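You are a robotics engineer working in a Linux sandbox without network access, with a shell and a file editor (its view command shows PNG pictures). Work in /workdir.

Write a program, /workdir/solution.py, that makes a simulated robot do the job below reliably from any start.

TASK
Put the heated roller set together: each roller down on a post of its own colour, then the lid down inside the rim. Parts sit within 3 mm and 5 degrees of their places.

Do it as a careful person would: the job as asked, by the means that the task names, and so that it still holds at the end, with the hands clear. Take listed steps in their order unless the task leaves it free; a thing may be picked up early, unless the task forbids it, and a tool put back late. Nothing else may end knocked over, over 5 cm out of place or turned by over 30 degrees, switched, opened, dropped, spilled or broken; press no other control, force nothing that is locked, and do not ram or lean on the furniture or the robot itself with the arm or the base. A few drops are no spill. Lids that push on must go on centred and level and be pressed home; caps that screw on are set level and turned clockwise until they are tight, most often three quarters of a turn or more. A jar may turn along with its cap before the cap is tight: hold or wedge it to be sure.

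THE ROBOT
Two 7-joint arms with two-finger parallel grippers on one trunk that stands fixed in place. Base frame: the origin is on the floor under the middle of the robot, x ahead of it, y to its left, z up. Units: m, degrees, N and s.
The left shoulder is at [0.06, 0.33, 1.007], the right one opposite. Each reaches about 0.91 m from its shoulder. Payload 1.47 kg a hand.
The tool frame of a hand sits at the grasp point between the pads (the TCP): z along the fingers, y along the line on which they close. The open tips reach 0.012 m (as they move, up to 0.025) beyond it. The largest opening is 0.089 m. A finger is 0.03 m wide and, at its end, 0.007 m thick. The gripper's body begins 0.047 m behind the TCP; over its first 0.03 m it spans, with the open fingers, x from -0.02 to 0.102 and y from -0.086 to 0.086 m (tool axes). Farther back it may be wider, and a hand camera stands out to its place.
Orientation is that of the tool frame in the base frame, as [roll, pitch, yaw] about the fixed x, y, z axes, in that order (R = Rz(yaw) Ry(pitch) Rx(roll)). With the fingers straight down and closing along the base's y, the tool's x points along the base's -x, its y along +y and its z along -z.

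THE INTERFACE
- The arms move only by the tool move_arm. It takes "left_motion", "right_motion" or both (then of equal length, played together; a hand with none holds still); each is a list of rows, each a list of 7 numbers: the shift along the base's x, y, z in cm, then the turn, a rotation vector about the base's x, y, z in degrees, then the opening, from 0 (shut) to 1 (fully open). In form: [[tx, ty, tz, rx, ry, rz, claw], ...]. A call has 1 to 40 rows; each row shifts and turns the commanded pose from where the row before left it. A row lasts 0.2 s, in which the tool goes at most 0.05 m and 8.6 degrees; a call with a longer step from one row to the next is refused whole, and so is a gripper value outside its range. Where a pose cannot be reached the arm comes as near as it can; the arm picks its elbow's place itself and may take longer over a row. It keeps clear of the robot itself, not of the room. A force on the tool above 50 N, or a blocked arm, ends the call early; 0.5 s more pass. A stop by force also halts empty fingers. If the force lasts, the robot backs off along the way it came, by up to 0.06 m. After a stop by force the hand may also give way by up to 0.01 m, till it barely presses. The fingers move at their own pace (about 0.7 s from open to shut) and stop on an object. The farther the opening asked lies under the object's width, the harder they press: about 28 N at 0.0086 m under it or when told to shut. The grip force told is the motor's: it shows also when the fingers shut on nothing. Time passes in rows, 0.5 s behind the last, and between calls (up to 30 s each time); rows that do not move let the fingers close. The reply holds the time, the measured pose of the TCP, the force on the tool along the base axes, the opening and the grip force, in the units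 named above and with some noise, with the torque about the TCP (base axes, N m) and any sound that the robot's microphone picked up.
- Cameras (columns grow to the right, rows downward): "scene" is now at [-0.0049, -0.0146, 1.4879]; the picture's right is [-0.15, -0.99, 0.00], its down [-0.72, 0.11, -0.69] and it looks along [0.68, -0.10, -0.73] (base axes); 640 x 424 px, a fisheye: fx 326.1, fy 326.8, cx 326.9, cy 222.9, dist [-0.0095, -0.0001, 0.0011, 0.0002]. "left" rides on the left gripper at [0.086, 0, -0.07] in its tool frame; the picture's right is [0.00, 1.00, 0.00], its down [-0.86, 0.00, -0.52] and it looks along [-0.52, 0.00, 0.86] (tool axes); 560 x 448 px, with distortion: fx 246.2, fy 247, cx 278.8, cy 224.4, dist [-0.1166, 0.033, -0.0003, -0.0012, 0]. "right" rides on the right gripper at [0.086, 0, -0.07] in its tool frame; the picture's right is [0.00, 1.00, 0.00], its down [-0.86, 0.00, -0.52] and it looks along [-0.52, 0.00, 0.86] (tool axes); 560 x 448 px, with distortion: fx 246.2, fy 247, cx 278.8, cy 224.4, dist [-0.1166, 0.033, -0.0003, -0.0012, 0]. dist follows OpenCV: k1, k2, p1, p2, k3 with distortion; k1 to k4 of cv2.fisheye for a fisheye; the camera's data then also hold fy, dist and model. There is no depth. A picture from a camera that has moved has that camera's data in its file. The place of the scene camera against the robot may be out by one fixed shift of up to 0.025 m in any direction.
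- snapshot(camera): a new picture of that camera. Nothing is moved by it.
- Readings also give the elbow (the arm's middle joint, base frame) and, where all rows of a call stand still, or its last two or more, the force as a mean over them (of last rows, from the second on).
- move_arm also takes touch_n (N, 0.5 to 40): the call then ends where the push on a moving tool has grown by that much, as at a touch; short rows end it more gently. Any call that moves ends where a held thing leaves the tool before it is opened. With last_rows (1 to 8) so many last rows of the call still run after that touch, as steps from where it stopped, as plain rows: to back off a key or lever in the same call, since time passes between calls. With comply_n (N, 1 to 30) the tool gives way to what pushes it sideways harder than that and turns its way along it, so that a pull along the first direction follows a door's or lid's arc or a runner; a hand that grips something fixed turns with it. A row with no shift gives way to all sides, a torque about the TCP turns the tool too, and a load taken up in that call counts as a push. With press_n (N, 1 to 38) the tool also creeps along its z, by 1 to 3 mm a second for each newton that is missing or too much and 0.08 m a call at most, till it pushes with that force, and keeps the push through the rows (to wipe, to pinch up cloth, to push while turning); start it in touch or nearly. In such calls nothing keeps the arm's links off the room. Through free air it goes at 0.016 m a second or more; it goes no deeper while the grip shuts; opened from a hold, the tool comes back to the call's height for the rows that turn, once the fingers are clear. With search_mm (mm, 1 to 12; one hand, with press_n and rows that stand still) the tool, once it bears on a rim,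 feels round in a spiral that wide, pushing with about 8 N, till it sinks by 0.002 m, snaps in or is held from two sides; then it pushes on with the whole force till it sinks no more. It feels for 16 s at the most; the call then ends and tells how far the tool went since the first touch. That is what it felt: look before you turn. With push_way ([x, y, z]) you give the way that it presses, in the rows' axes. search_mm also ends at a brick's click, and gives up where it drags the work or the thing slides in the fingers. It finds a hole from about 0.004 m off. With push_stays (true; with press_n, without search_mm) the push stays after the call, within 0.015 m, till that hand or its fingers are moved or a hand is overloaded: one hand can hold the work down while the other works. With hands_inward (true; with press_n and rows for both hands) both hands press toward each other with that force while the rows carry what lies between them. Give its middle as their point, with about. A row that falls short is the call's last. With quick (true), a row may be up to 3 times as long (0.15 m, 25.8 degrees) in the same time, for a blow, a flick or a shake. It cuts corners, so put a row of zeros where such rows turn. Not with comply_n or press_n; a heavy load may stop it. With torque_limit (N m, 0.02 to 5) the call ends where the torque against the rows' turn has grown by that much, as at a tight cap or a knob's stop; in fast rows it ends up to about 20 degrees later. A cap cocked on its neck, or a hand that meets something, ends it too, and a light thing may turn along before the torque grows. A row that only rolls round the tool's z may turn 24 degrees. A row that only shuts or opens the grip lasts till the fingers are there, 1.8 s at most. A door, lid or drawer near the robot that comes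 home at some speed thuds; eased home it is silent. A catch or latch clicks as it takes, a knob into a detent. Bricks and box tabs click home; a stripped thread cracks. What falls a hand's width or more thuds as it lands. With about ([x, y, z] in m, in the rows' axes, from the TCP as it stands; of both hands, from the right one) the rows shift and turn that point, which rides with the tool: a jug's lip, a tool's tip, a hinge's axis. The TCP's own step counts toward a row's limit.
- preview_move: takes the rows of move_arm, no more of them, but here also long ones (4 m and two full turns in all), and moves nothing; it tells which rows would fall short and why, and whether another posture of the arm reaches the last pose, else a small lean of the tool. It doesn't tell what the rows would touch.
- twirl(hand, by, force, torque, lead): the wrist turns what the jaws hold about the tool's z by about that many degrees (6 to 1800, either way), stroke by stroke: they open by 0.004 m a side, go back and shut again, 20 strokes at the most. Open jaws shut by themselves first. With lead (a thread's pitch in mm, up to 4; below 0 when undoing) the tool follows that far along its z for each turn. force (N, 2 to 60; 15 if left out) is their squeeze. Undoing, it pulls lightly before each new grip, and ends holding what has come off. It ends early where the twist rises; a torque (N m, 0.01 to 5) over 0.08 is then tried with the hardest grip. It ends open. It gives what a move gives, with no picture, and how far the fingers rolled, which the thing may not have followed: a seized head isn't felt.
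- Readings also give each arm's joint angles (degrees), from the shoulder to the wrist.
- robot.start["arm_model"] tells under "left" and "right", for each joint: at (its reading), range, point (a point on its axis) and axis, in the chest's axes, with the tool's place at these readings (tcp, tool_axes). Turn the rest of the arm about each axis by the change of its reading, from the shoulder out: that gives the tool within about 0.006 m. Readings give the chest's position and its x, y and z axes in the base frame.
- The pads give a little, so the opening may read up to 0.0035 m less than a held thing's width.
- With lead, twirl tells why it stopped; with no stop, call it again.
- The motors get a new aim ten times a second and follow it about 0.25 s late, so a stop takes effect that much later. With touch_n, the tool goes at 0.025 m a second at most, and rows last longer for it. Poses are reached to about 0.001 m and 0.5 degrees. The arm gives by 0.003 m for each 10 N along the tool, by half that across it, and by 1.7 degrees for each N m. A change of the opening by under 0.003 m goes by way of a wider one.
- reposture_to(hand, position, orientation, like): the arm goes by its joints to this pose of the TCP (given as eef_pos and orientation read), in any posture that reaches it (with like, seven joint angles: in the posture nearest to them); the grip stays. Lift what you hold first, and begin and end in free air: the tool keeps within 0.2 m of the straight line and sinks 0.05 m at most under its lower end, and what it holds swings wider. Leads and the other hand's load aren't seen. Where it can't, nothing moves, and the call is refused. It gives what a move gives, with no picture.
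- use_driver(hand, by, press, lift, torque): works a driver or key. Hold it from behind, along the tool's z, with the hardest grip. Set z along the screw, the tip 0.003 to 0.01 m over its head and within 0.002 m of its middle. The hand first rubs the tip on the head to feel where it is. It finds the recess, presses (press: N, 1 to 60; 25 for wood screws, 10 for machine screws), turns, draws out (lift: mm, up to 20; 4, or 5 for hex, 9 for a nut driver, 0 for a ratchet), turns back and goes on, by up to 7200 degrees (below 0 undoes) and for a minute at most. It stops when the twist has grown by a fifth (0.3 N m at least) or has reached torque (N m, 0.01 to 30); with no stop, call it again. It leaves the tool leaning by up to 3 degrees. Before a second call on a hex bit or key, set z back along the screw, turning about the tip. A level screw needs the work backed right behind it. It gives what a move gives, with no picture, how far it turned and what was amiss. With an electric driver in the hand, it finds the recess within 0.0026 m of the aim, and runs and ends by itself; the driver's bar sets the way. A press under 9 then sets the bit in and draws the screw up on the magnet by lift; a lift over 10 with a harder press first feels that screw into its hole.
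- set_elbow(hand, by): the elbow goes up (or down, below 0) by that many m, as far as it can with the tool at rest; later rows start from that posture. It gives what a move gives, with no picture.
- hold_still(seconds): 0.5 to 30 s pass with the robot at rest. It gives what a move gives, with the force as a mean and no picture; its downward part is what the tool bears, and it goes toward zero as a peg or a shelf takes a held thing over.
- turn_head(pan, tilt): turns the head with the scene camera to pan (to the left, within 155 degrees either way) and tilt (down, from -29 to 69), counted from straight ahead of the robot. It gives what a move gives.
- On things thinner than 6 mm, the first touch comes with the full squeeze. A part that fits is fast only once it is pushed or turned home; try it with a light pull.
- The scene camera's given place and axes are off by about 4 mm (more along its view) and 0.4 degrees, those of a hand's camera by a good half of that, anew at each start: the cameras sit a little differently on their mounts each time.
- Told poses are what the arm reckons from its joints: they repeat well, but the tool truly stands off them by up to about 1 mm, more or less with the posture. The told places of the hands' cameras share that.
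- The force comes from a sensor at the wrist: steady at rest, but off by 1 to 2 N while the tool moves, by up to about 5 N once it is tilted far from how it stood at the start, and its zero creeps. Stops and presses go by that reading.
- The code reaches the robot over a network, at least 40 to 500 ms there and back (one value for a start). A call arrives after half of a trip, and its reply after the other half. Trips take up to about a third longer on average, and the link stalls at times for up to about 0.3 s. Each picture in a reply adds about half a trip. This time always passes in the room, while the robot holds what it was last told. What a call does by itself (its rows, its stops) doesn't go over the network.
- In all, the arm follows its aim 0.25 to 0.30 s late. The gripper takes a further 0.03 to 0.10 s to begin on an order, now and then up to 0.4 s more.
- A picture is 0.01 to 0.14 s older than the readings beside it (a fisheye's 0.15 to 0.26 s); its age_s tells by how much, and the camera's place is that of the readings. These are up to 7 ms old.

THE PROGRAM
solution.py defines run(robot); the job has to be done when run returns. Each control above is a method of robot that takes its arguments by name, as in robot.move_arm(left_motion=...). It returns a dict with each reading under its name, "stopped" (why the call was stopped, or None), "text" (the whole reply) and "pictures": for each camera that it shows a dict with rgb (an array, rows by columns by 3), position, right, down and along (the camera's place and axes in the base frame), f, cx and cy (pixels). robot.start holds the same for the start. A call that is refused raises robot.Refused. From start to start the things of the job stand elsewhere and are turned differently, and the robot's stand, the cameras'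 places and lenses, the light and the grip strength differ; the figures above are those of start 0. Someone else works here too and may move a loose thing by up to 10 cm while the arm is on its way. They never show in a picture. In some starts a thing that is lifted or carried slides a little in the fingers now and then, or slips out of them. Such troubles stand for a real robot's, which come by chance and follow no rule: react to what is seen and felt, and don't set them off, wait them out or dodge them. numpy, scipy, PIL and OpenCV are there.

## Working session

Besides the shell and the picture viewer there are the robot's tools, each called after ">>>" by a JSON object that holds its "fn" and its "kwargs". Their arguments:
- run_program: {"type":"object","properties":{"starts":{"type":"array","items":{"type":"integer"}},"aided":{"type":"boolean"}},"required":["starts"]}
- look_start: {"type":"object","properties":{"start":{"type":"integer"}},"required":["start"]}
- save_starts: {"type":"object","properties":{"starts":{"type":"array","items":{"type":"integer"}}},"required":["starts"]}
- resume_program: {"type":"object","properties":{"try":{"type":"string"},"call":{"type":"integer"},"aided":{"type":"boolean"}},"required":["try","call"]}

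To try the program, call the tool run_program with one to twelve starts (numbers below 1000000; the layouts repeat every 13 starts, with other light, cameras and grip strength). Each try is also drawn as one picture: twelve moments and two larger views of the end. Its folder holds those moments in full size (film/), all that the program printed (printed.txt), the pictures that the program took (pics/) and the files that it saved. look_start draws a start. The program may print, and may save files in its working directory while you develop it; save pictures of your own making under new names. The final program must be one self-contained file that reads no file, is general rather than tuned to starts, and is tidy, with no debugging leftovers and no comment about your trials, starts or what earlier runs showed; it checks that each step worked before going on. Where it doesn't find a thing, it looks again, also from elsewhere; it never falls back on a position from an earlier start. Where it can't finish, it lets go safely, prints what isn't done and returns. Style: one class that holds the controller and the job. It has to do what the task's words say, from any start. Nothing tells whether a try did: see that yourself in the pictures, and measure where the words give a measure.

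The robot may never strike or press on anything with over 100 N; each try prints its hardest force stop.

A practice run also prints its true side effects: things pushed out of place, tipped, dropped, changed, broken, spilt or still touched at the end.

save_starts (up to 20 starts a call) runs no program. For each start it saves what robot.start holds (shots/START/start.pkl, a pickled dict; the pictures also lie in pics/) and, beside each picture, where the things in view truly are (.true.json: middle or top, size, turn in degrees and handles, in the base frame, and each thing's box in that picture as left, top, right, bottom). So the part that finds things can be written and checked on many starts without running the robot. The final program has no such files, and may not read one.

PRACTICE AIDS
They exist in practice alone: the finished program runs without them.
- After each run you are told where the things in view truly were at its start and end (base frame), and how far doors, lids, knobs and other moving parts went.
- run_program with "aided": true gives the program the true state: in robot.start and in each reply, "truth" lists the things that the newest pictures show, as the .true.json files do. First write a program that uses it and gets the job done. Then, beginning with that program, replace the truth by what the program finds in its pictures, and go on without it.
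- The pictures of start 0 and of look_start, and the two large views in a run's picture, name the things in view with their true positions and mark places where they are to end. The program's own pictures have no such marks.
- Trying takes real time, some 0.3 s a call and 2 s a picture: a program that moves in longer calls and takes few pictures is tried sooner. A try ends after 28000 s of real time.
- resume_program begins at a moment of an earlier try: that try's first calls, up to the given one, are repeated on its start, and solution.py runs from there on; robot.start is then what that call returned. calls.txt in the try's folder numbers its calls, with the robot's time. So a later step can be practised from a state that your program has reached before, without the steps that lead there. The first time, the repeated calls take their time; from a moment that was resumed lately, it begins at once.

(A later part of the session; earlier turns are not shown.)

```bash
cd /workdir && ls && wc -l src/* && cat src/a_geometry.py
```

```text
T.py
aided.py
cam.py
ex_base.py
m.png
m0.png
m1.png
m2.png
mont.py
pics
runs
shots
solution.py
src
src_old
start0
t1.py
t10.py
t11.py
t2.py
t3.py
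t4.py
t5.py
t6.py
t7.py
t8.py
t9.py
tab.py
  248 src/a_geometry.py
  277 src/b_pictures.py
  108 src/c_parts.py
  621 src/d_job.py
 1254 total
"""Puts the heated roller set together: rollers onto their posts, then the lid into the rim.

Lengths are in metres and angles in degrees. A pose is a pair (origin, axes) in the base frame.
The origin of every part is the middle of its underside, and its z axis points up through it.
"""
from types import SimpleNamespace

import cv2
import numpy as np
from scipy.optimize import least_squares
from scipy.spatial.transform import Rotation

UP = np.array([0.0, 0.0, 1.0])

# The parts. The rollers are listed in the order of the leaflet.
RADIUS = {'large': 0.019, 'medium': 0.0155, 'small': 0.0125}
ROLLER_HEIGHT, CAP_SHARE, DOT_RADIUS = 0.063, 0.62, 0.003
DECK, RIM_TOP, POST_TOP = 0.042, 0.050, 0.090
POSTS = [(kind, np.array([u, v, DECK]))
         for kind, u in (('large', -0.084), ('medium', -0.028), ('medium', 0.028), ('small', 0.084))
         for v in (-0.028, 0.028)]
POST_RADIUS, DISC_MARGIN = 0.008, 0.003
RIM_INNER, RIM_OUTER = np.array([0.1173, 0.0613]), np.array([0.1233, 0.0673])
LID_HALF, LID_WALL, LID_BEVEL, LID_HEIGHT = np.array([0.1144, 0.0584]), 0.072, 0.006, 0.078
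HANDLE_HALF, HANDLE_TOP = np.array([0.030, 0.009]), 0.098
NAME = {'lid': 'lid', **{kind: kind + ' roller' for kind in RADIUS}}

# The area that is searched, and how far a fit may move a part that lies flat or anyhow.
WORK_MIDDLE, WORK_HALF = np.array([0.70, -0.10, 0.0]), (0.30, 0.68)
FLAT, ANYHOW = (0.004, 0.004, 0.001, 0.1, 0.1, 4), (0.004, 0.004, 0.004, 4, 4, 4)

# Colours as (log red/green, log blue/green) against grey, and as weights on red, green and blue.
CHROMA = {'large': (0.60, 0.17), 'medium': (0.33, 0.55), 'small': (-0.95, -0.06), 'lid': (0.11, 0.17)}
TINT = {'large': (1, -1, 0), 'medium': (0.4, -1, 0.6), 'small': (-1, 0.6, 0.4), 'lid': (0.4, -1, 0.6)}
WHITE = {'large': (0, 1, 0), 'medium': (0, 1, 0), 'small': (1, 0, 0)}
BRIGHT = np.full(3, 1 / 3)

# The robot.
OTHER = {'left': 'right', 'right': 'left'}
SIDE = {'left': 1, 'right': -1}
OPENING = 0.0889
ARM_LENGTH, WRIST_BACK, WRIST_ASIDE = 0.645, 0.2467, 0.076
FINGERS_DOWN = np.diag([1.0, -1.0, -1.0])
CAMERA_AT = np.array([0.0858, 0.0, -0.0704])
ELBOW_UP = [20, -20, -28, 125, -10, 63, -5]
TOUCH = 6

# Where the hands look from, as x, y, height over the table, heading and tilt: two rounds.
STATIONS = [
    {'left': [(0.60, 0.22, 0.30, 0, 25), (0.62, 0.08, 0.26, -75, 25),
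              (0.56, 0.02, 0.24, 35, 15), (0.68, -0.02, 0.22, -25, 45)],
     'right': [(0.60, -0.45, 0.30, 0, 25), (0.60, -0.12, 0.28, 80, 25),
               (0.58, -0.10, 0.24, -30, 15), (0.70, -0.12, 0.22, 20, 45)]},
    {'left': [(0.58, 0.48, 0.26, 20, 25), (0.74, 0.24, 0.22, 0, 40), (0.50, 0.12, 0.22, -90, 20)],
     'right': [(0.58, -0.62, 0.26, -20, 25), (0.74, -0.34, 0.22, 0, 40), (0.50, -0.24, 0.22, 90, 20)]}]


# ---------------------------------------------------------------- geometry

def unit(v):
    return v / np.maximum(np.linalg.norm(v, axis=-1, keepdims=True), 1e-12)


def wrap(angle):
    return (angle + 180) % 360 - 180


def bearing(v):
    return np.degrees(np.arctan2(v[..., 1], v[..., 0]))


def lean(axis):
    """Angle between a direction and the vertical."""
    return np.degrees(np.arccos(np.clip(axis[2], -1, 1)))


def apart(a, b):
    """Horizontal distance."""
    return np.linalg.norm(np.asarray(a)[..., :2] - np.asarray(b)[..., :2], axis=-1)


def at_height(point, z):
    return np.array([point[0], point[1], z])


def yawed(angle):
    c, s = np.cos(np.radians(angle)), np.sin(np.radians(angle))
    return np.array([[c, -s, 0], [s, c, 0], [0, 0, 1]])


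def turn_between(a, b):
    """The smallest rotation that takes direction a to direction b."""
    return Rotation.align_vectors([b], [a])[0].as_matrix()


def placed(pose, points):
    return pose[0] + np.asarray(points) @ pose[1].T


def compose(a, b):
    return placed(a, b[0]), a[1] @ b[1]


def inverse(pose):
    return -pose[1].T @ pose[0], pose[1].T


def raised(pose, by):
    return pose[0] + by * UP, pose[1]


def nudged(pose, change, about=None):
    """The pose shifted along and turned round the axes of a frame; changes may come in rows."""
    origin, axes = about or pose
    turn = axes @ Rotation.from_rotvec(change[..., 3:], degrees=True).as_matrix() @ axes.T
    return origin + change[..., :3] @ axes.T + turn @ (pose[0] - origin), turn @ pose[1]


def grid(xs, ys, zs):
    return np.array(np.meshgrid(xs, ys, zs), float).reshape(3, -1).T


def circle(radius, z, count=24):
    """Corners of a level circle, anticlockwise."""
    a = np.arange(count) * 2 * np.pi / count
    return np.c_[radius * np.cos(a), radius * np.sin(a), np.full(count, z)]


def rectangle(half, z):
    """Corners of a level rectangle, anticlockwise."""
    return np.c_[np.array([[1, -1], [1, 1], [-1, 1], [-1, -1]]) * half, np.full(4, z)]


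def hand_axes(heading, tilt, roll=0.0):
    """Tool axes with the fingers leaning from straight down towards the heading, camera ahead."""
    return Rotation.from_euler('ZYX', [heading, -tilt, roll], degrees=True).as_matrix() @ FINGERS_DOWN


def hand_angles(axes):
    """Heading, tilt and roll of these tool axes."""
    return Rotation.from_matrix(axes @ FINGERS_DOWN).as_euler('ZYX', degrees=True) * [1, -1, 1]


def tip_length(width):
    """How far the fingertips reach beyond the TCP at this opening."""
    return 0.025 - 0.013 * (max(width - 0.01, 0) / 0.079) ** 2


def tip_depth(width, tilt):
    """How far the lowest corner of a fingertip lies under the TCP."""
    return tip_length(width) * np.cos(np.radians(tilt)) + 0.015 * abs(np.sin(np.radians(tilt)))


def finger_parts(width):
    """Convex pieces of both fingers, as points on their surface in the tool frame."""
    y, z, span = width / 2, tip_length(width), np.linspace
    parts = [grid(span(-0.015, 0.015, 5), [y, y + 0.007], span(z - 0.040, z, 6)),
             grid(span(-0.009, 0.009, 3), [y + 0.007, y + 0.013], span(z - 0.045, z - 0.009, 5)),
             grid(span(-0.016, 0.016, 3), [y, y + 0.017], [z - 0.070, z - 0.052, z - 0.040]),
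             np.vstack([grid([-0.008, 0.008], [y + 0.017 + 0.032 * t],
                             [z - 0.043 - 0.027 * t, z - 0.058 - 0.027 * t]) for t in span(0, 1, 4)])]
    return parts + [part * [1, -1, 1] for part in parts]


def hand_points(width):
    """Points on the surface of the fingers, gripper body, plug, camera and wrist."""
    span = np.linspace
    return np.vstack(finger_parts(width) + [
        grid(span(-0.022, 0.022, 3), span(-0.054, 0.054, 9), [-0.047]),
        grid([-0.033, 0.033], span(-0.054, 0.054, 9), [-0.060]),
        grid([-0.042, 0.042], span(-0.05, 0.05, 7), span(-0.08, -0.26, 10)),
        grid([-0.060, -0.045], [-0.02, 0, 0.02], span(-0.075, -0.135, 5)),
        grid([0.066, 0.085, 0.104], [-0.02, 0, 0.02], [-0.100, -0.075, -0.055])])


def clearance(points, obstacles):
    """Least distance from each set of points to prisms (pose, half sides, rounding, top height)."""
    least = np.full(points.shape[:-1], 1.0)
    for (origin, axes), half, rounding, top in obstacles:
        q = np.abs((points[..., :2] - origin[:2]) @ axes[:2, :2]) - half
        beside = np.linalg.norm(np.maximum(q, 0), axis=-1) + np.minimum(q.max(-1), 0) - rounding
        over = points[..., 2] - top
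        outside = np.hypot(np.maximum(beside, 0), np.maximum(over, 0))
        least = np.minimum(least, outside + np.minimum(np.maximum(beside, over), 0))
    return least.min(-1)


# ---------------------------------------------------------------- models of the parts
# An outline lists edge points. Each has a place, a direction, colour weights under which its left
# is the lighter side, a face that must look towards the camera and one that must look away.

def edge_points(a, b, weights, seen, hidden):
    count = max(int(np.linalg.norm(b - a) / 0.009), 1)
    return [[a + (b - a) * (i + 0.5) / count, unit(b - a), weights, seen, hidden] for i in range(count)]


def painted(loop, weights):
    """Outline of a level patch of colour."""
    loop = loop.mean(0) + (loop - loop.mean(0)) / (np.cos(np.pi / len(loop)) if len(loop) > 4 else 1)
    return np.array([point for a, b in zip(loop, np.roll(loop, -1, 0))
                     for point in edge_points(a, b, weights, UP, -UP)])


def solid(loops, weights):
    """Outline of the convex body through these loops, the lowest first."""
    corners, normals = np.vstack(loops), {}
    rings = np.arange(len(corners)).reshape(len(loops), -1).tolist()
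    faces = [[low[k - 1], low[k], high[k], high[k - 1]]
             for low, high in zip(rings, rings[1:]) for k in range(len(low))]
    for face in faces + [rings[-1], rings[0][::-1]]:
        a, b, c = corners[face[:3]]
        normals.update(dict.fromkeys(zip(face, face[1:] + face[:1]), unit(np.cross(b - a, c - b))))
    return np.array([point for (a, b), normal in normals.items()
                     for point in edge_points(corners[a], corners[b], weights, normal, normals[b, a])])


def cap_outline(kind, foot=np.zeros(3)):
    return np.vstack([painted(foot + circle(CAP_SHARE * RADIUS[kind], ROLLER_HEIGHT, 32), WHITE[kind]),
                      painted(foot + circle(DOT_RADIUS, ROLLER_HEIGHT, 10), (0, -1, 0))])


def roller_model(kind):
    loops = circle(RADIUS[kind], 0), circle(RADIUS[kind], ROLLER_HEIGHT)
    body = solid(loops, TINT[kind])
    collar = painted(circle(CAP_SHARE * RADIUS[kind], ROLLER_HEIGHT, 12)[::-1], TINT[kind])
    return SimpleNamespace(corners=np.vstack(loops), core=grid([0], [0], [0.008, 0.026, 0.044]),
                           rough=np.vstack([body, collar]), fine=np.vstack([body, cap_outline(kind)]))


def lid_model():
    loops = rectangle(LID_HALF, 0), rectangle(LID_HALF, LID_WALL), rectangle(LID_HALF - LID_BEVEL, LID_HEIGHT)
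    body = solid(loops, TINT['lid'])
    return SimpleNamespace(corners=np.vstack([*loops, rectangle(HANDLE_HALF, HANDLE_TOP)]),
                           core=grid([-0.09, 0, 0.09], [-0.04, 0.04], [LID_HEIGHT]), rough=body[::2], fine=body)


def heater_model():
    loops = rectangle(RIM_OUTER, 0), rectangle(RIM_OUTER, RIM_TOP)
    outer, inner = solid(loops, BRIGHT), painted(rectangle(RIM_INNER, RIM_TOP), -BRIGHT)
    near_inner = inner.copy()
    near_inner[:, 4] = np.cross(UP, inner[:, 1])
    return SimpleNamespace(corners=np.vstack(loops), core=grid([-0.1, 0, 0.1], [-0.04, 0.04], [DECK]),
                           rough=inner[::2], fine=np.vstack([outer[outer[:, 3, 2] > 0.9], near_inner]))


MODEL = {'lid': lid_model(), 'heater': heater_model(), **{kind: roller_model(kind) for kind in RADIUS}}
```

```bash
cd /workdir && cat src/b_pictures.py src/c_parts.py
```

```text
# ---------------------------------------------------------------- pictures

def grey_of(rgb):
    """The picture's colour cast: red, green and blue of its commonest neutral tone."""
    pixels = cv2.blur(rgb.astype(np.float32), (3, 3))[:300:3, ::3].reshape(-1, 3)
    pixels = pixels[(pixels.min(1) > 40) & (pixels.max(1) < 245)]
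    chroma = np.log(pixels[:, [0, 2]] / pixels[:, [1]])
    counts, edges, _ = np.histogram2d(*chroma.T, bins=35, range=[[-0.35, 0.35]] * 2)
    peak = np.unravel_index(cv2.GaussianBlur(counts, (0, 0), 1).argmax(), counts.shape)
    near = np.linalg.norm(chroma - edges[list(peak)] - 0.01, axis=1) < 0.05
    red, blue = np.exp(np.median(chroma[near], axis=0))
    return np.array([red, 1, blue], np.float32)


def make_view(picture, hand, tool, width, grey):
    """A hand camera's picture, balanced for colour, with its geometry and a mask of the hand."""
    rgb = picture['rgb'].astype(np.float32) / grey
    rgb /= np.median(rgb[:260:4, ::4, 1])
    soft = cv2.GaussianBlur(rgb, (0, 0), 0.7) + 0.03
    u, _, vt = np.linalg.svd(np.array([picture['right'], picture['down'], picture['along']]).T)
    view = SimpleNamespace(
        hand=hand, tool=tool, told=(np.array(picture['position'], float), u @ vt), rgb=rgb,
        tone=np.log(np.dstack([soft[..., 0] / soft[..., 1], soft[..., 2] / soft[..., 1], soft.mean(2)])),
        focal=np.array([picture['f'], picture['fy']]), middle=np.array([picture['cx'], picture['cy']]),
        dist=np.array(picture['dist'], float), free=np.zeros(rgb.shape[:2], np.float32))
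    view.pose = view.told
    view.free[2:int(view.middle[1] + 0.63 * view.focal[1]), 2:-2] = 1
    return without(view, [placed(tool, part) for part in finger_parts(width)], 7)


def project(view, points, pose=None):
    origin, axes = pose or view.pose
    q = (np.asarray(points) - origin) @ axes
    x, y = (q[..., i] / np.maximum(q[..., 2], 1e-3) for i in (0, 1))
    k1, k2, p1, p2, k3 = view.dist
    r2 = np.minimum(x * x + y * y, 4.0)
    radial = 1 + r2 * (k1 + r2 * (k2 + r2 * k3))
    u = x * radial + 2 * p1 * x * y + p2 * (r2 + 2 * x * x)
    v = y * radial + 2 * p2 * x * y + p1 * (r2 + 2 * y * y)
    pixels = np.clip(np.stack([u, v], -1) * view.focal + view.middle, -2000, 2000)
    return np.where(q[..., 2:] > 1e-3, pixels, -2000.0)


def rays(view, pixels):
    flat = ((np.asarray(pixels, float) - view.middle) / view.focal).reshape(-1, 1, 2)
    flat = cv2.undistortPointsIter(flat, np.eye(3), view.dist, None, None, (cv2.TERM_CRITERIA_COUNT, 30, 0))
    return unit(np.c_[flat[:, 0], np.ones(len(flat))] @ view.pose[1].T)


def on_level(view, pixels, z):
    """Where the rays of these pixels meet the level plane at height z."""
    ways = rays(view, pixels)
    return view.pose[0] + ways * ((z - view.pose[0][2]) / np.minimum(ways[:, 2:], -0.05))


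def sample(image, pixels):
    """Bilinear values of an image; zero outside it."""
    flat = pixels.reshape(-1, 2).astype(np.float32)
    padded = np.vstack([flat, np.zeros((1024 - len(flat) % 1024, 2), np.float32)]).reshape(-1, 1024, 2)
    values = cv2.remap(image, padded, None, cv2.INTER_LINEAR)
    return values.reshape(-1, *image.shape[2:])[:len(flat)].reshape(pixels.shape[:-1] + image.shape[2:])


def without(view, bodies, margin=3):
    """The view with the pixels of these convex bodies, and a margin round them, masked out."""
    mask = np.zeros(view.free.shape, np.uint8)
    for corners in bodies:
        q = (corners - view.pose[0]) @ view.pose[1]
        corners, q = corners[q[:, 2] > 0.01], q[q[:, 2] > 0.01]
        if len(q) >= 3:
            loop = corners[cv2.convexHull((q[:, :2] / q[:, 2:]).astype(np.float32), returnPoints=False).ravel()]
            steps = np.linspace(loop, np.roll(loop, -1, 0), 6, endpoint=False, axis=1).reshape(-1, 3)
            cv2.fillPoly(mask, [np.round(project(view, steps) * 8).astype(np.int32)], 1, shift=3)
    mask = cv2.dilate(mask, cv2.getStructuringElement(cv2.MORPH_ELLIPSE, (2 * margin + 1,) * 2))
    return SimpleNamespace(**{**vars(view), 'free': view.free * (1 - mask)})


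def likeness(tone, kind):
    """How much of a part's colour these tones have: 0 for grey or another hue, 1 for all of it."""
    if kind == 'heater':
        return np.max([np.clip(-2.5 * tone[..., 2] - 0.5, 0, 1)] + [likeness(tone, k) for k in RADIUS], axis=0)
    colour = np.array(CHROMA[kind])
    along = tone[..., :2] @ colour / (colour @ colour)
    across = np.abs(tone[..., :2] @ (colour[::-1] * [1, -1])) / (colour @ colour)
    return np.clip(along - 2 * np.maximum(across - 0.25 * along, 0), 0, 1).astype(np.float32)


def facing(view, pose, outline):
    """Which points of an outline show as edges from the camera; poses may come in rows."""
    eye = np.einsum('...i,...ij->...j', view.pose[0] - pose[0], pose[1])
    seen, hidden = (eye @ outline[:, k].T - (outline[:, k] * outline[:, 0]).sum(1) for k in (3, 4))
    return (seen > 0) & (hidden <= 0)


def contrast(views, images, poses, outline, step):
    """For each pose, how much more of the part's colour lies a step inside its outline than outside."""
    total, count = np.zeros((2, len(poses[0])))
    for view, image in zip(views, images):
        i, j = np.nonzero(facing(view, poses, outline))
        points, along = np.einsum('nab,nkb->kna', poses[1][i], outline[j, :2])
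        points += poses[0][i]
        outward = step * unit(np.cross(along, view.pose[0] - points))
        inside, outside = (sample(image, project(view, points + k * outward)) for k in (-1, 1))
        valid = inside[:, 1] * outside[:, 1]
        total += np.bincount(i, valid * (inside[:, 0] - outside[:, 0]), len(total))
        count += np.bincount(i, 0.25 + 0.75 * valid, len(total))
    return total / np.maximum(count, 1)


def search_pose(views, kind, pose, spread, about=None):
    """Searches widely for a part: scatters poses within the spread and breeds the best of them."""
    model, spread, random = MODEL[kind], np.array(spread, float), np.random.default_rng(0)
    images = [np.dstack([likeness(view.tone, kind), view.free]) for view in views]
    size = np.ptp(model.corners, axis=0).max()
    changes = random.uniform(-1, 1, (int(np.clip(4e5 * spread[0] * spread[1], 3000, 1e5)), 6)) * spread
    origins, axes = nudged(pose, changes, about)
    core = origins[:, None] + model.core @ axes.transpose(0, 2, 1)
    seen = np.array([sample(image, project(view, core)) for view, image in zip(views, images)])
    filled = (seen[..., 0] * seen[..., 1]).sum((0, 2)) / (seen[..., 1].sum((0, 2)) + len(model.core))
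    changes = changes[np.argsort(-filled)[:2500]]
    for step in np.geomspace(min(size / 9, 0.018), 0.0025, 9):
        score = contrast(views, images, nudged(pose, changes, about), model.rough, step)
        best = changes[np.argsort(-score)[:80]]
        stride = np.minimum(step * np.repeat([0.6, 60 / size], 3), spread / 4)
        changes = np.vstack([best, np.repeat(best, 8, axis=0) + random.normal(size=(640, 6)) * stride])
    return nudged(pose, best[0], about)


def find_edges(view, pose, outline, reach):
    """Searches across each predicted edge point for the step in colour that belongs to it."""
    points = placed(pose, outline[:, 0])
    pixels = project(view, points)
    along = unit(project(view, points + outline[:, 1] @ pose[1].T * 1e-3) - pixels)
    outward = along[:, ::-1] * [-1, 1]
    limit = np.maximum(reach * view.focal[0] / np.linalg.norm(points - view.pose[0], axis=1), 2.0)
    offsets = np.arange(-2 * np.ceil(limit.max()) - 3, 2 * np.ceil(limit.max()) + 4) / 2
    line = pixels[:, None] + offsets[:, None] * outward[:, None]
    colours = sum(sample(view.rgb, line + k * along[:, None]) for k in range(-2, 3)) / 5
    profile = np.einsum('nsc,nc->ns', colours, outline[:, 2])
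    step = (profile[:, :-4] - profile[:, 4:]) / (colours[:, 2:-2].mean((1, 2))[:, None] + 0.1)
    offsets = offsets[2:-2]
    score = step * (1 - 0.5 * (offsets / limit[:, None]) ** 2) * (np.abs(offsets) <= limit[:, None])
    best = np.clip(score.argmax(1), 1, len(offsets) - 2)
    before, peak, after = (step[np.arange(len(best)), best + k] for k in (-1, 0, 1))
    shift = np.clip((before - after) / np.minimum(before - 2 * peak + after, -1e-6) / 4, -0.5, 0.5)
    found = pixels + (offsets[best] + shift)[:, None] * outward
    return found, outward, (peak > 0.03) & (sample(view.free, found) > 0.9), limit


def fit_pose(sights, pose, spread, reaches, about=None):
    """Moves a part's pose till its edges lie on those in the pictures.

    sights: pairs of a view and the outline to look for in it.
    spread: how far the pose may be off (three shifts, three turns), in its own axes or about's.
    Returns the pose, how many edge points agree with it and what share of those in view that is,
    and how uncertain its six numbers remain.
    """
    x, agree, information = np.zeros(6), np.zeros(0, bool), np.eye(6)
    for reach in reaches:
        guess, seen = nudged(pose, x * spread, about), []
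        for view, outline in sights:
            shown = outline[facing(view, guess, outline)]
            shown = shown[sample(view.free, project(view, placed(guess, shown[:, 0]))) > 0.9]
            if len(shown):
                seen.append((view, shown[:, 0], *find_edges(view, guess, shown, reach)))
        if not seen:
            break

        def misses(change):
            trial = nudged(pose, change * spread, about)
            return np.concatenate([((project(view, placed(trial, points)) - found) * outward).sum(1)
                                   for view, points, found, outward, _, _ in seen])

        clear, limit = (np.concatenate([s[i] for s in seen]) for i in (4, 5))
        for softness in (1.0, 0.5, 0.3, 0.2):
            miss = misses(x)
            slope = np.array([(misses(x + 1e-3 * e) - miss) / 1e-3 for e in np.eye(6)]).T
            weight = clear / (1 + (miss / (softness * limit)) ** 2) ** 2
            information = slope.T @ (slope * weight[:, None]) + np.eye(6)
            x = x - np.linalg.solve(information, slope.T @ (weight * miss) + x)
        agree = clear & (np.abs(misses(x)) < 0.6 * limit)
    return SimpleNamespace(pose=nudged(pose, x * spread, about), count=agree.sum(),
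                           share=agree.sum() / max(len(agree), 1),
                           doubt=np.sqrt(np.diag(np.linalg.inv(information))) * spread)


def cap_score(view, centres, axes, kind):
    """How much the discs at these centres look like a cap: a red dot in white in a coloured ring."""
    ring = circle(RADIUS[kind], 0, 12) @ axes.T
    white, collar = (sample(view.tone, project(view, centres[..., None, :] + share * ring))
                     for share in (0.44, 0.81))
    dot = sample(view.tone, project(view, centres))
    coloured = np.percentile(likeness(collar, kind) - likeness(white, kind), 20, axis=-1)
    red = dot[..., 0] - np.median(white[..., 0], axis=-1)
    lighter = np.median(white[..., 2] - collar[..., 2], axis=-1)
    return coloured * (red > 0.15) * (lighter > 0.03)


def red_dots(view):
    """Pixels that are redder than what lies around them."""
    red = view.tone[..., 0]
    blob = np.max([cv2.GaussianBlur(red, (0, 0), s) - cv2.GaussianBlur(red, (0, 0), 2 * s)
                   for s in (1.0, 1.8, 3.2)], axis=0)
    peaks = (blob == cv2.dilate(blob, np.ones((5, 5)))) & (blob > 0.04) & (view.free > 0) & (red > 0.15)
    return np.argwhere(peaks)[:, ::-1].astype(float)


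def find_caps(view, heights):
    """The level roller caps in a picture, each tried at these heights and then fitted."""
    dots, caps = red_dots(view), []
    if not len(dots):
        return caps
    centres = np.array([on_level(view, dots, z) for z in heights])
    for kind in RADIUS:
        score = cap_score(view, centres, np.eye(3), kind)
        outline = cap_outline(kind, -ROLLER_HEIGHT * UP)
        for i in np.argsort(-score.max(0)):
            centre = centres[score[:, i].argmax(), i]
            if score[:, i].max() < 0.25:
                break
            if any(np.linalg.norm(cap.pixel - dots[i]) < cap.size for cap in caps):
                continue
            sight = centre, turn_between(UP, unit(view.pose[0] - centre))
            fit = fit_pose([(view, outline)], (centre, np.eye(3)), (0.003, 0.003, 0.03, 0, 0, 0),
                           (0.003, 0.0015), sight)
            distance = np.linalg.norm(fit.pose[0] - view.pose[0])
            if fit.count >= 28 and distance < 0.6:
                caps.append(SimpleNamespace(kind=kind, view=view, pixel=project(view, fit.pose[0]),
                                            centre=fit.pose[0], size=RADIUS[kind] * view.focal[0] / distance))
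    return caps


def caps_at(view, z):
    """The caps whose size in the picture fits height z, with their centres put at that height."""
    drop = view.pose[0][2] - z
    caps = [cap for cap in find_caps(view, [z]) if abs(cap.centre[2] - z) < 0.10 * drop]
    for cap in caps:
        cap.centre = on_level(view, cap.pixel, z)[0]
    return caps


def group_caps(caps):
    """Sorts the caps seen in several pictures by the roller that they belong to, nearest view first."""
    groups = []
    for cap in sorted(caps, key=lambda cap: -cap.size / RADIUS[cap.kind]):
        near = [g for g in groups if g[0].kind == cap.kind and apart(g[0].centre, cap.centre) < 0.018]
        if near:
            near[0].append(cap)
        else:
            groups.append([cap])
    return groups


def calibrate(views, groups, z):
    """Finds how the cameras sit on their mounts, and the caps' height, from caps seen many ways."""
    hands = list(SIDE)
    seen = [[(i, cap.pixel) for i, group in enumerate(groups) for cap in group if cap.view is view]
            for view in views]
    mount_spread = np.repeat([0.0025, 0.25], 3)
    starts = np.array([at_height(group[0].centre, z) for group in groups])

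    def misses(x):
        mounts, slips, shifts = np.split(x[1:], [12, 12 + 3 * len(views)])
        centres = starts + 0.001 * np.c_[shifts.reshape(-1, 2), np.full(len(groups), x[0])]
        out = [mounts, slips]
        for view, slip, caps in zip(views, slips.reshape(-1, 3), seen):
            origin, axes = nudged(view.told, mounts.reshape(2, 6)[hands.index(view.hand)] * mount_spread)
            if caps:
                pixels = project(view, centres[[i for i, _ in caps]], (origin + 0.0004 * slip, axes))
                out.append((pixels - [pixel for _, pixel in caps]).ravel() / 0.25)
        return np.concatenate(out)

    x = np.zeros(13 + 3 * len(views) + 2 * len(groups))
    x = least_squares(misses, x, loss='soft_l1', f_scale=2.0, max_nfev=60).x
    return dict(zip(hands, x[1:13].reshape(2, 6) * mount_spread)), z + 0.001 * x[0]


# ---------------------------------------------------------------- finding the parts

def make_part(kind, pose):
    return SimpleNamespace(kind=kind, pose=pose, moves=0)


def body_of(part):
    return placed(part.pose, MODEL[part.kind].corners)


def middle_of(roller):
    return placed(roller.pose, ROLLER_HEIGHT / 2 * UP)


def stands(part):
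    return lean(part.pose[1][:, 2]) < 10


def prism_of(part):
    """The upright prism that holds a part, as an obstacle."""
    body = body_of(part)
    if part.kind in RADIUS and lean(part.pose[1][:, 2]) < 1:
        return (part.pose[0], np.eye(3)), np.zeros(2), RADIUS[part.kind], body[:, 2].max()
    centre, size, angle = cv2.minAreaRect(body[:, :2].astype(np.float32) * 1000)
    return (at_height(centre, 0) / 1000, yawed(angle)), np.array(size) / 2000, 0, body[:, 2].max()


def sound(fit, count, share=0.6):
    """Whether enough edge points bear a fit out."""
    return fit.count >= count and fit.share >= share


def find_heater(views, guess, seated, spread=None):
    """Fits the heater by its rim, discs and seated rollers; with a spread, searches for it first."""
    guesses = [guess]
    if spread is not None:
        origin, axes = search_pose(views, 'heater', guess, (*spread, 0, 0, 0, 90), (guess[0], np.eye(3)))
        guesses = [(origin, axes), (origin, axes @ yawed(180))]
    base = np.vstack([MODEL['heater'].fine] + [painted(foot + circle(RADIUS[kind] + DISC_MARGIN, 0), TINT[kind])
                                               for i, (kind, foot) in enumerate(POSTS) if i not in seated])
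    standing = [foot + (MODEL[kind].corners if i in seated else
                        np.vstack([circle(POST_RADIUS, z, 8) for z in (0, POST_TOP - DECK)]))
                for i, (kind, foot) in enumerate(POSTS)]
    fits = []
    for pose in guesses:
        for reaches in ((0.006, 0.003), (0.002, 0.0012)):
            sights = [(without(view, [placed(pose, body) for body in standing], 2), base) for view in views]
            if seated:
                sights += [(view, np.vstack([cap_outline(*POSTS[i])[::2] for i in seated])) for view in views]
            fit = fit_pose(sights, pose, (0.004, 0.004, 0.002, 0.1, 0.1, 2), reaches)
            pose = fit.pose
        fits.append(fit)
    return max(fits, key=lambda fit: fit.count)


def find_part(views, kind, guess, axes, slack, spread=None):
    """Fits a roller or the lid within the slack; with a spread, searches for it first.

    Slack and spread are three shifts along these axes and three turns round the part's middle.
    """
    middle = MODEL[kind].core.mean(0)
    if spread is not None:
        guess = search_pose(views, kind, guess, spread, (placed(guess, middle), axes))
    return fit_pose([(view, MODEL[kind].fine) for view in views], guess, slack,
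                    (0.005, 0.003, 0.0015, 0.001), (placed(guess, middle), axes))


def cap_end_up(views, kind, pose):
    """A roller's pose, turned end for end if its hole shows where its white cap should be."""
    other = compose(pose, (ROLLER_HEIGHT * UP, FINGERS_DOWN))
    evidence = 0.0
    for sign, end in ((1, pose), (-1, other)):
        for view in views:
            sight = view.pose[0] - placed(end, ROLLER_HEIGHT * UP)
            squareness = unit(sight) @ end[1][:, 2]
            inner, outer = (project(view, placed(end, circle(share * RADIUS[kind], ROLLER_HEIGHT, 12)))
                            for share in (0.42, 0.82))
            if squareness > 0.25 and sample(view.free, inner).min() > 0.9:
                lighter = np.median(sample(view.tone, inner)[:, 2]) - np.median(sample(view.tone, outer)[:, 2])
                evidence += sign * (lighter - 0.05) * squareness / (sight @ sight)
    return pose if evidence >= 0 else other


def find_held_cap(view, kind, guess):
    """The centre of a held roller's cap, or None if it doesn't show."""
    centre, eye = placed(guess, ROLLER_HEIGHT * UP), view.pose[0]
    dots = red_dots(view)
    dots = dots[np.linalg.norm(dots - project(view, centre), axis=1) < 60]
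    if not len(dots) or unit(eye - centre) @ guess[1][:, 2] < 0.5:
        return None
    centres = eye + rays(view, dots) * np.linalg.norm(centre - eye) * np.arange(0.9, 1.25, 0.1)[:, None, None]
    centre = centres.reshape(-1, 3)[cap_score(view, centres, guess[1], kind).argmax()]
    sight = centre, turn_between(UP, unit(eye - centre))
    fit = fit_pose([(view, cap_outline(kind, -ROLLER_HEIGHT * UP))], (centre, guess[1]),
                   (0.002, 0.002, 0.015, 6, 6, 0), (0.003, 0.0015, 0.001), sight)
    return fit.pose[0] if sound(fit, 26, 0.8) else None


def find_held_roller(view, kind, guess, cap):
    """Fits a held roller whose cap has been found, trying how far it may have swung in the fingers."""
    pivot, hanging = (cap, view.tool[1]), (cap - ROLLER_HEIGHT * guess[1][:, 2], guess[1])
    fits = [fit_pose([(view, MODEL[kind].fine)], nudged(hanging, np.array([0, 0, 0, 0, swing, 0]), pivot),
                     (0.001, 0.001, 0.001, 1, 4, 1), (0.004, 0.002, 0.001), pivot)
            for swing in (0, -7, 7, -14, 14, -21, 21)]
    best = max(fit.share for fit in fits)
    return next(fit for fit in fits if fit.share > best - 0.06)
```

```bash
cd /workdir && sed -n 1,330p src/d_job.py
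```

```text
# ---------------------------------------------------------------- the robot and its job

def require(condition, complaint):
    if not condition:
        raise RuntimeError(complaint)


class Job:
    """The controller of both arms, what is known of the table, and the steps of the job."""

    def __init__(self, robot):
        self.robot, self.now = robot, robot.start
        self.opening = dict.fromkeys(SIDE, OPENING)
        self.shoulder = {hand: np.array(self.now['chest position']) + [0.06, 0.33 * SIDE[hand], 0] for hand in SIDE}
        self.camera_error = {hand: self.now['pictures'][hand]['position'] - placed(self.tool(hand), CAMERA_AT)
                             for hand in SIDE}
        self.mount, self.grey = None, {}
        self.hand = self.held = None
        self.table = self.spots = self.heater = self.lid = None
        self.rollers, self.seated, self.lid_on = [], set(), False

    # ------------------------------------------------------------ moving

    def tool(self, hand=None):
        hand = hand or self.hand
        turn = Rotation.from_euler('xyz', self.now[hand + '_orientation'], degrees=True)
        return np.array(self.now[hand + '_eef_pos']), turn.as_matrix()

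    def width(self):
        return self.now[self.hand + '_width']

    def azimuth(self, hand, point):
        return bearing(point - self.shoulder[hand])

    def rows(self, hand, way, step, turn):
        """Rows from the measured pose through these poses; the wrist never turns through its stop."""
        def numbers(pose):
            angles, ahead = hand_angles(pose[1]), self.azimuth(hand, pose[0])
            return np.r_[pose[0], ahead + wrap(angles[0] - ahead), angles[1:]]

        stops = [numbers(pose) for pose in [self.tool(hand), *way]]
        path = stops[:1]
        for a, b in zip(stops, stops[1:]):
            count = max(np.linalg.norm((b - a)[:3]) / step, np.linalg.norm((b - a)[3:]) / turn, 1)
            path += list(np.linspace(a, b, int(np.ceil(count)) + 1)[1:])
        return [[*(100 * (b - a)[:3]).tolist(),
                 *Rotation.from_matrix(hand_axes(*b[3:]) @ hand_axes(*a[3:]).T).as_rotvec(degrees=True).tolist(),
                 float(self.opening[hand] / OPENING)] for a, b in zip(path, path[1:])]

    def play(self, rows, **options):
        """Plays rows on the working hand, and checks that what it held is still there."""
        for first in range(0, len(rows), 40):
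            self.now = self.robot.move_arm(**{self.hand + '_motion': rows[first:first + 40]}, **options)
            if self.now['stopped']:
                break
        if self.held and self.now['stopped']:
            stop = self.now['stopped']
            self.now = dict(self.robot.hold_still(seconds=0.5), stopped=stop)
        if self.held and self.width() < self.held.width - 0.008:
            kind, self.held = self.held.kind, None
            raise RuntimeError(f'the {NAME[kind]} slipped out of the fingers')

    def move(self, way, step=0.04):
        """Moves through free air."""
        rows = self.rows(self.hand, way, min(step, 0.03) if self.held else step, 7.5)
        self.play(rows + [[0] * 6 + rows[-1][6:]])
        require(not self.now['stopped'], f"the arm was stopped: {self.now['stopped']}")
        miss = compose(inverse(way[-1]), self.tool())
        require(np.linalg.norm(miss[0]) < 0.008 and Rotation.from_matrix(miss[1]).magnitude() < 0.06,
                'the arm fell short')

    def feel(self, way):
        """Moves slowly till something is touched; tells how far over the last pose that was."""
        self.play(self.rows(self.hand, way, 0.005, 2.0), touch_n=TOUCH)
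        return self.tool()[0][2] - way[-1][0][2]

    def grip(self, opening):
        self.opening[self.hand] = min(opening, OPENING)
        self.play([[0] * 6 + [float(self.opening[self.hand] / OPENING)]] * 3)

    def safe_height(self, *orientations):
        """The height of the TCP at which the hand and its load pass over everything."""
        if self.table is None:
            return self.tool()[0][2]
        top = max([self.table + DECK + ROLLER_HEIGHT] + [body_of(part)[:, 2].max() for part in self.loose()])
        load = body_of(self.held) if self.held else np.zeros((1, 3))
        return top + 0.012 + max([0.055] + [-(load @ axes[2]).min() for axes in orientations])

    def rise(self):
        origin, axes = self.tool()
        if origin[2] < self.safe_height(axes) - 0.002:
            self.move([(at_height(origin, self.safe_height(axes)), axes)], 0.03)

    def travel(self, target):
        """Goes up, across and, where the target lies lower, down to it."""
        origin, axes = self.tool()
        halfway = hand_axes(0, (hand_angles(axes)[1] + hand_angles(target[1])[1]) / 2)
        z = self.safe_height(axes, halfway, target[1])
        way = [(at_height(origin, z), axes)] if origin[2] < z - 0.004 else []
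        way += [(at_height(target[0], z), target[1])] if target[0][2] < z - 0.004 else []
        self.move(way + [target])

    def home(self, hand):
        return self.shoulder[hand] + [0.42, 0.09 * SIDE[hand], 0.02], hand_axes(0, 10)

    def take_posture(self):
        """Brings the working hand home with its elbow up and its camera facing outwards."""
        origin, axes = self.home(self.hand)
        angles = Rotation.from_matrix(axes).as_euler('xyz', degrees=True)
        try:
            self.now = self.robot.reposture_to(hand=self.hand, position=origin.tolist(),
                                               orientation=angles.tolist(), like=ELBOW_UP)
        except self.robot.Refused:
            self.travel((origin, axes))

    def use(self, hand):
        """Makes this hand the working one, once the other is out of its way."""
        if self.hand not in (None, hand):
            self.travel(self.home(self.hand))
        self.hand = hand

    # ------------------------------------------------------------ looking

    def look(self):
        picture = self.robot.snapshot(camera=self.hand)['pictures'][self.hand]
        picture = dict(picture, position=picture['position'] - self.camera_error[self.hand])
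        if self.hand not in self.grey:
            self.grey[self.hand] = grey_of(picture['rgb'])
        view = make_view(picture, self.hand, self.tool(), self.width(), self.grey[self.hand])
        if self.mount:
            view.pose = nudged(view.told, self.mount[self.hand])
        return view

    def look_round(self, point):
        """Close pictures of a place from three sides, as far as the working hand reaches."""
        views, ahead = [], self.azimuth(self.hand, point)
        for turn, tilt in ((-60, 20), (0, 35), (60, 20)):
            axes = hand_axes(ahead + turn, tilt)
            origin = at_height(point - 0.07 * yawed(ahead + turn)[:, 0], self.safe_height(axes) + 0.02)
            for _ in range(12):
                if self.spare_reach(self.hand, origin, axes) < 0.015:
                    origin = origin - 0.02 * yawed(ahead)[:, 0]
            self.travel((origin, axes))
            views.append(self.look())
        return views

    def survey(self):
        """Looks over the table till every part is found; a second round looks from elsewhere."""
        views = []
        for stations in STATIONS:
            for hand in sorted(SIDE, key=lambda hand: hand != self.hand):
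                self.use(hand)
                self.opening[hand] = OPENING
                for x, y, height, heading, tilt in stations[hand]:
                    z = self.home(hand)[0][2] if self.table is None else self.table + height
                    self.travel((np.array([x, y, z]), hand_axes(heading, tilt)))
                    views.append(self.look())
                    if self.table is None:
                        caps = find_caps(views[-1], np.arange(z - 0.36, z - 0.08, 0.015))
                        if len(caps) >= 3:
                            self.table = np.median([cap.centre[2] for cap in caps]) - ROLLER_HEIGHT
            if self.table is not None and self.take_stock(views):
                return
            if self.heater:
                self.use(self.nearer_hand(self.heater.pose[0]))
                views += self.look_round(self.heater.pose[0])
                if self.take_stock(views):
                    return

    def take_stock(self, views):
        """Works out from the pictures where everything is; tells whether every part was found."""
        if self.mount is None:
            z = self.table + ROLLER_HEIGHT
            groups = [g for g in group_caps([cap for view in views for cap in caps_at(view, z)]) if len(g) > 2]
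            if len(groups) < 3:
                return False
            self.mount, z = calibrate(views, groups, z)
            self.table = z - ROLLER_HEIGHT
            for view in views:
                view.pose = nudged(view.told, self.mount[view.hand])
        area = at_height(WORK_MIDDLE, self.table), np.eye(3)
        fit = find_heater(views, area, self.seated, WORK_HALF)
        if not sound(fit, 150):
            return False
        self.heater = make_part('heater', fit.pose)
        self.lid = self.search_lid(views, area)
        self.rollers = []
        self.note_rollers(views)
        for kind in RADIUS:
            while self.missing(kind) > 0 and (stray := self.search_roller(views, kind, area[0])):
                self.rollers.append(stray)
        if self.spots is None:
            corners = np.vstack([body_of(part) for part in [self.heater, *self.loose()]])
            low, high = corners.min(0) + 0.03, corners.max(0) - 0.03
            self.spots = grid(np.arange(low[0], high[0], 0.025), np.arange(low[1], high[1], 0.025), [self.table])
        return self.lid is not None and all(self.missing(kind) <= 0 for kind in RADIUS)

    def search_lid(self, views, area):
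        """Searches for the lid flat on the table, and then lying anyhow on or against the heater."""
        seated = [body_of(self.on_post(i)) for i in self.seated]
        fit = find_part([without(view, [body_of(self.heater), *seated]) for view in views], 'lid', area,
                        np.eye(3), FLAT, (*WORK_HALF, 0, 0, 0, 90))
        if not sound(fit, 60, 0.8):
            askew = find_part(views, 'lid', raised(self.heater.pose, 0.055), self.heater.pose[1],
                              ANYHOW, (0.2, 0.18, 0.055, 35, 30, 90))
            fit = max(fit, askew, key=lambda fit: fit.count * fit.share)
        return make_part('lid', fit.pose) if sound(fit, 40, 0.5) else None

    def search_roller(self, views, kind, middle):
        """Searches for a roller whose cap isn't seen upright: lying, upside down or on the heater."""
        known = [body_of(part) for part in self.loose() + [self.on_post(i) for i in self.seated]]
        discs = [placed(self.heater.pose, foot + circle(RADIUS[kind] + DISC_MARGIN, 0))
                 for i, (own, foot) in enumerate(POSTS) if own == kind and i not in self.seated]
        views = [without(view, known) for view in views]
        beside = [without(view, discs) for view in views]
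        lying = middle + [-ROLLER_HEIGHT / 2, 0, RADIUS[kind]], turn_between(UP, [1, 0, 0])
        fits = [find_part(beside, kind, lying, np.eye(3), FLAT, (*WORK_HALF, 0, 0, 0, 180)),
                find_part(beside, kind, (middle, np.eye(3)), np.eye(3), FLAT, (*WORK_HALF, 0, 0, 0, 0))]
        if not any(sound(fit, 40, 0.75) for fit in fits):
            fits.append(find_part(views, kind, raised(self.heater.pose, 0.04), self.heater.pose[1],
                                  ANYHOW, (0.16, 0.11, 0.06, 130, 130, 0)))
        fit = max(fits, key=lambda fit: fit.count * fit.share)
        return make_part(kind, cap_end_up(views, kind, fit.pose)) if sound(fit, 40, 0.5) else None

    def note_rollers(self, views):
        """Brings the seated and the standing rollers up to date with these pictures."""
        def shown(part):
            ring = placed(part.pose, circle(CAP_SHARE * RADIUS[part.kind], ROLLER_HEIGHT, 8))
            return any(sample(view.free, project(view, ring)).min() > 0.9
                       and lean(unit(view.pose[0] - ring[0])) < 35
                       and np.linalg.norm(view.pose[0] - ring[0]) < 0.32 for view in views)

        views = [without(view, [body_of(self.lid)]) if self.lid else view for view in views]
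        caps = [cap for view in views for cap in caps_at(view, self.heater.pose[0][2] + DECK + ROLLER_HEIGHT)]
        for i in range(len(POSTS)):
            place = self.on_post(i)
            if any(cap.kind == place.kind and apart(cap.centre, place.pose[0]) < 0.005 for cap in caps):
                self.seated.add(i)
        views = [without(view, [body_of(self.on_post(i)) for i in self.seated], 0) for view in views]
        unmatched = list(self.rollers)
        for cap, *_ in group_caps([cap for view in views for cap in caps_at(view, self.table + ROLLER_HEIGHT)]):
            pose = at_height(cap.centre, self.table), np.eye(3)
            same = [part for part in self.rollers
                    if part.kind == cap.kind and apart(middle_of(part), cap.centre) < 0.018]
            if same:
                same[0].pose = pose
                unmatched = [part for part in unmatched if part is not same[0]]
            elif np.all(np.abs(cap.centre - WORK_MIDDLE)[:2] < WORK_HALF) \
                    and clearance(cap.centre[None] * [1, 1, 0], [prism_of(self.heater)]) > 0:
                self.rollers.append(make_part(cap.kind, pose))
        for part in unmatched:
            if stands(part) and part.pose[0][2] < self.table + 0.01 and shown(part):
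                self.forget(part)
        return caps

    def track_heater(self, view):
        """Measures the heater anew; where it has been moved, looks round for it."""
        def clear(view):
            hides = self.held and self.held.kind != 'lid'
            return without(view, [placed(view.tool, body_of(self.held))]) if hides else view

        fit = find_heater([clear(view)], self.heater.pose, self.seated)
        if not sound(fit, 40, 0.7) or apart(fit.pose[0], self.heater.pose[0]) > 0.005:
            self.rise()
            views = [clear(view) for view in self.look_round(self.heater.pose[0])]
            fit = find_heater(views, self.heater.pose, self.seated, (0.14, 0.14))
            require(sound(fit, 100), 'the heater is not where it was')
        self.heater.pose = fit.pose

    def measure_load(self, view, clear_behind):
        """Measures how the held part sits in the hand; tells whether that is now known.

        A roller's lower end can only be made out against the bare table. Elsewhere its cap shows
        whether it has moved since.
        """
        held, guess = self.held, compose(view.tool, self.held.pose)
        slack = (0.004, 0.003, 0.004, 1, 3, 1.5)
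        if held.kind == 'lid':
            fit = find_part([view], 'lid', guess, view.tool[1], slack)
            if not sound(fit, 30, 0.8):
                fit = max(fit, find_part([view], 'lid', guess, view.tool[1], slack, (0.02, 0.003, 0.016, 2, 25, 3)),
                          key=lambda fit: fit.count)
        elif (cap := find_held_cap(view, held.kind, guess)) is None:
            fit = find_part([view], held.kind, guess, view.tool[1], slack)
        elif clear_behind:
            fit, held.cap = find_held_roller(view, held.kind, guess, cap), project(view, cap)
        else:
            return held.cap is not None and np.linalg.norm(project(view, cap) - held.cap) < 1.0
        if sound(fit, 22, 0.65):
            held.pose = compose(inverse(view.tool), fit.pose)
        return sound(fit, 22, 0.65)

    # ------------------------------------------------------------ what is known

    def loose(self):
        return self.rollers + ([self.lid] if self.lid else [])

    def forget(self, part):
        self.rollers = [other for other in self.rollers if other is not part]
        self.lid = None if part is self.lid else self.lid

    def on_post(self, i):
        kind, foot = POSTS[i]
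        return make_part(kind, compose(self.heater.pose, (foot, np.eye(3))))

    def free_posts(self, kind):
        return [i for i, (own, _) in enumerate(POSTS) if own == kind and i not in self.seated]

    def missing(self, kind):
        return len(self.free_posts(kind)) - sum(part.kind == kind for part in self.rollers)

    def obstacles(self, but=None):
        """Everything on the table as prisms, but for one part."""
        pose, z = self.heater.pose, self.heater.pose[0][2]
        prisms = [prism_of(part) for part in self.loose() if part is not but] + [(pose, RIM_OUTER, 0, z + DECK)]
        for across in np.eye(3)[:2]:
            half = np.where(across[:2], (RIM_OUTER - RIM_INNER) / 2, RIM_OUTER)
            offset = across * np.r_[(RIM_OUTER + RIM_INNER) / 2, 0]
            prisms += [(compose(pose, (sign * offset, np.eye(3))), half, 0, z + RIM_TOP) for sign in (1, -1)]
        return prisms + [prism_of(self.on_post(i)) if i in self.seated else
                         (self.on_post(i).pose, np.zeros(2), POST_RADIUS, z + POST_TOP) for i in range(len(POSTS))]

    # ------------------------------------------------------------ planning

    def nearer_hand(self, point):
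        return min(SIDE, key=lambda hand: apart(point, self.shoulder[hand]))

    def spare_reach(self, hand, origins, axes):
        """How much farther the arm could stretch at these tool poses."""
        back = self.shoulder[hand] - origins + WRIST_BACK * axes[..., 2]
```

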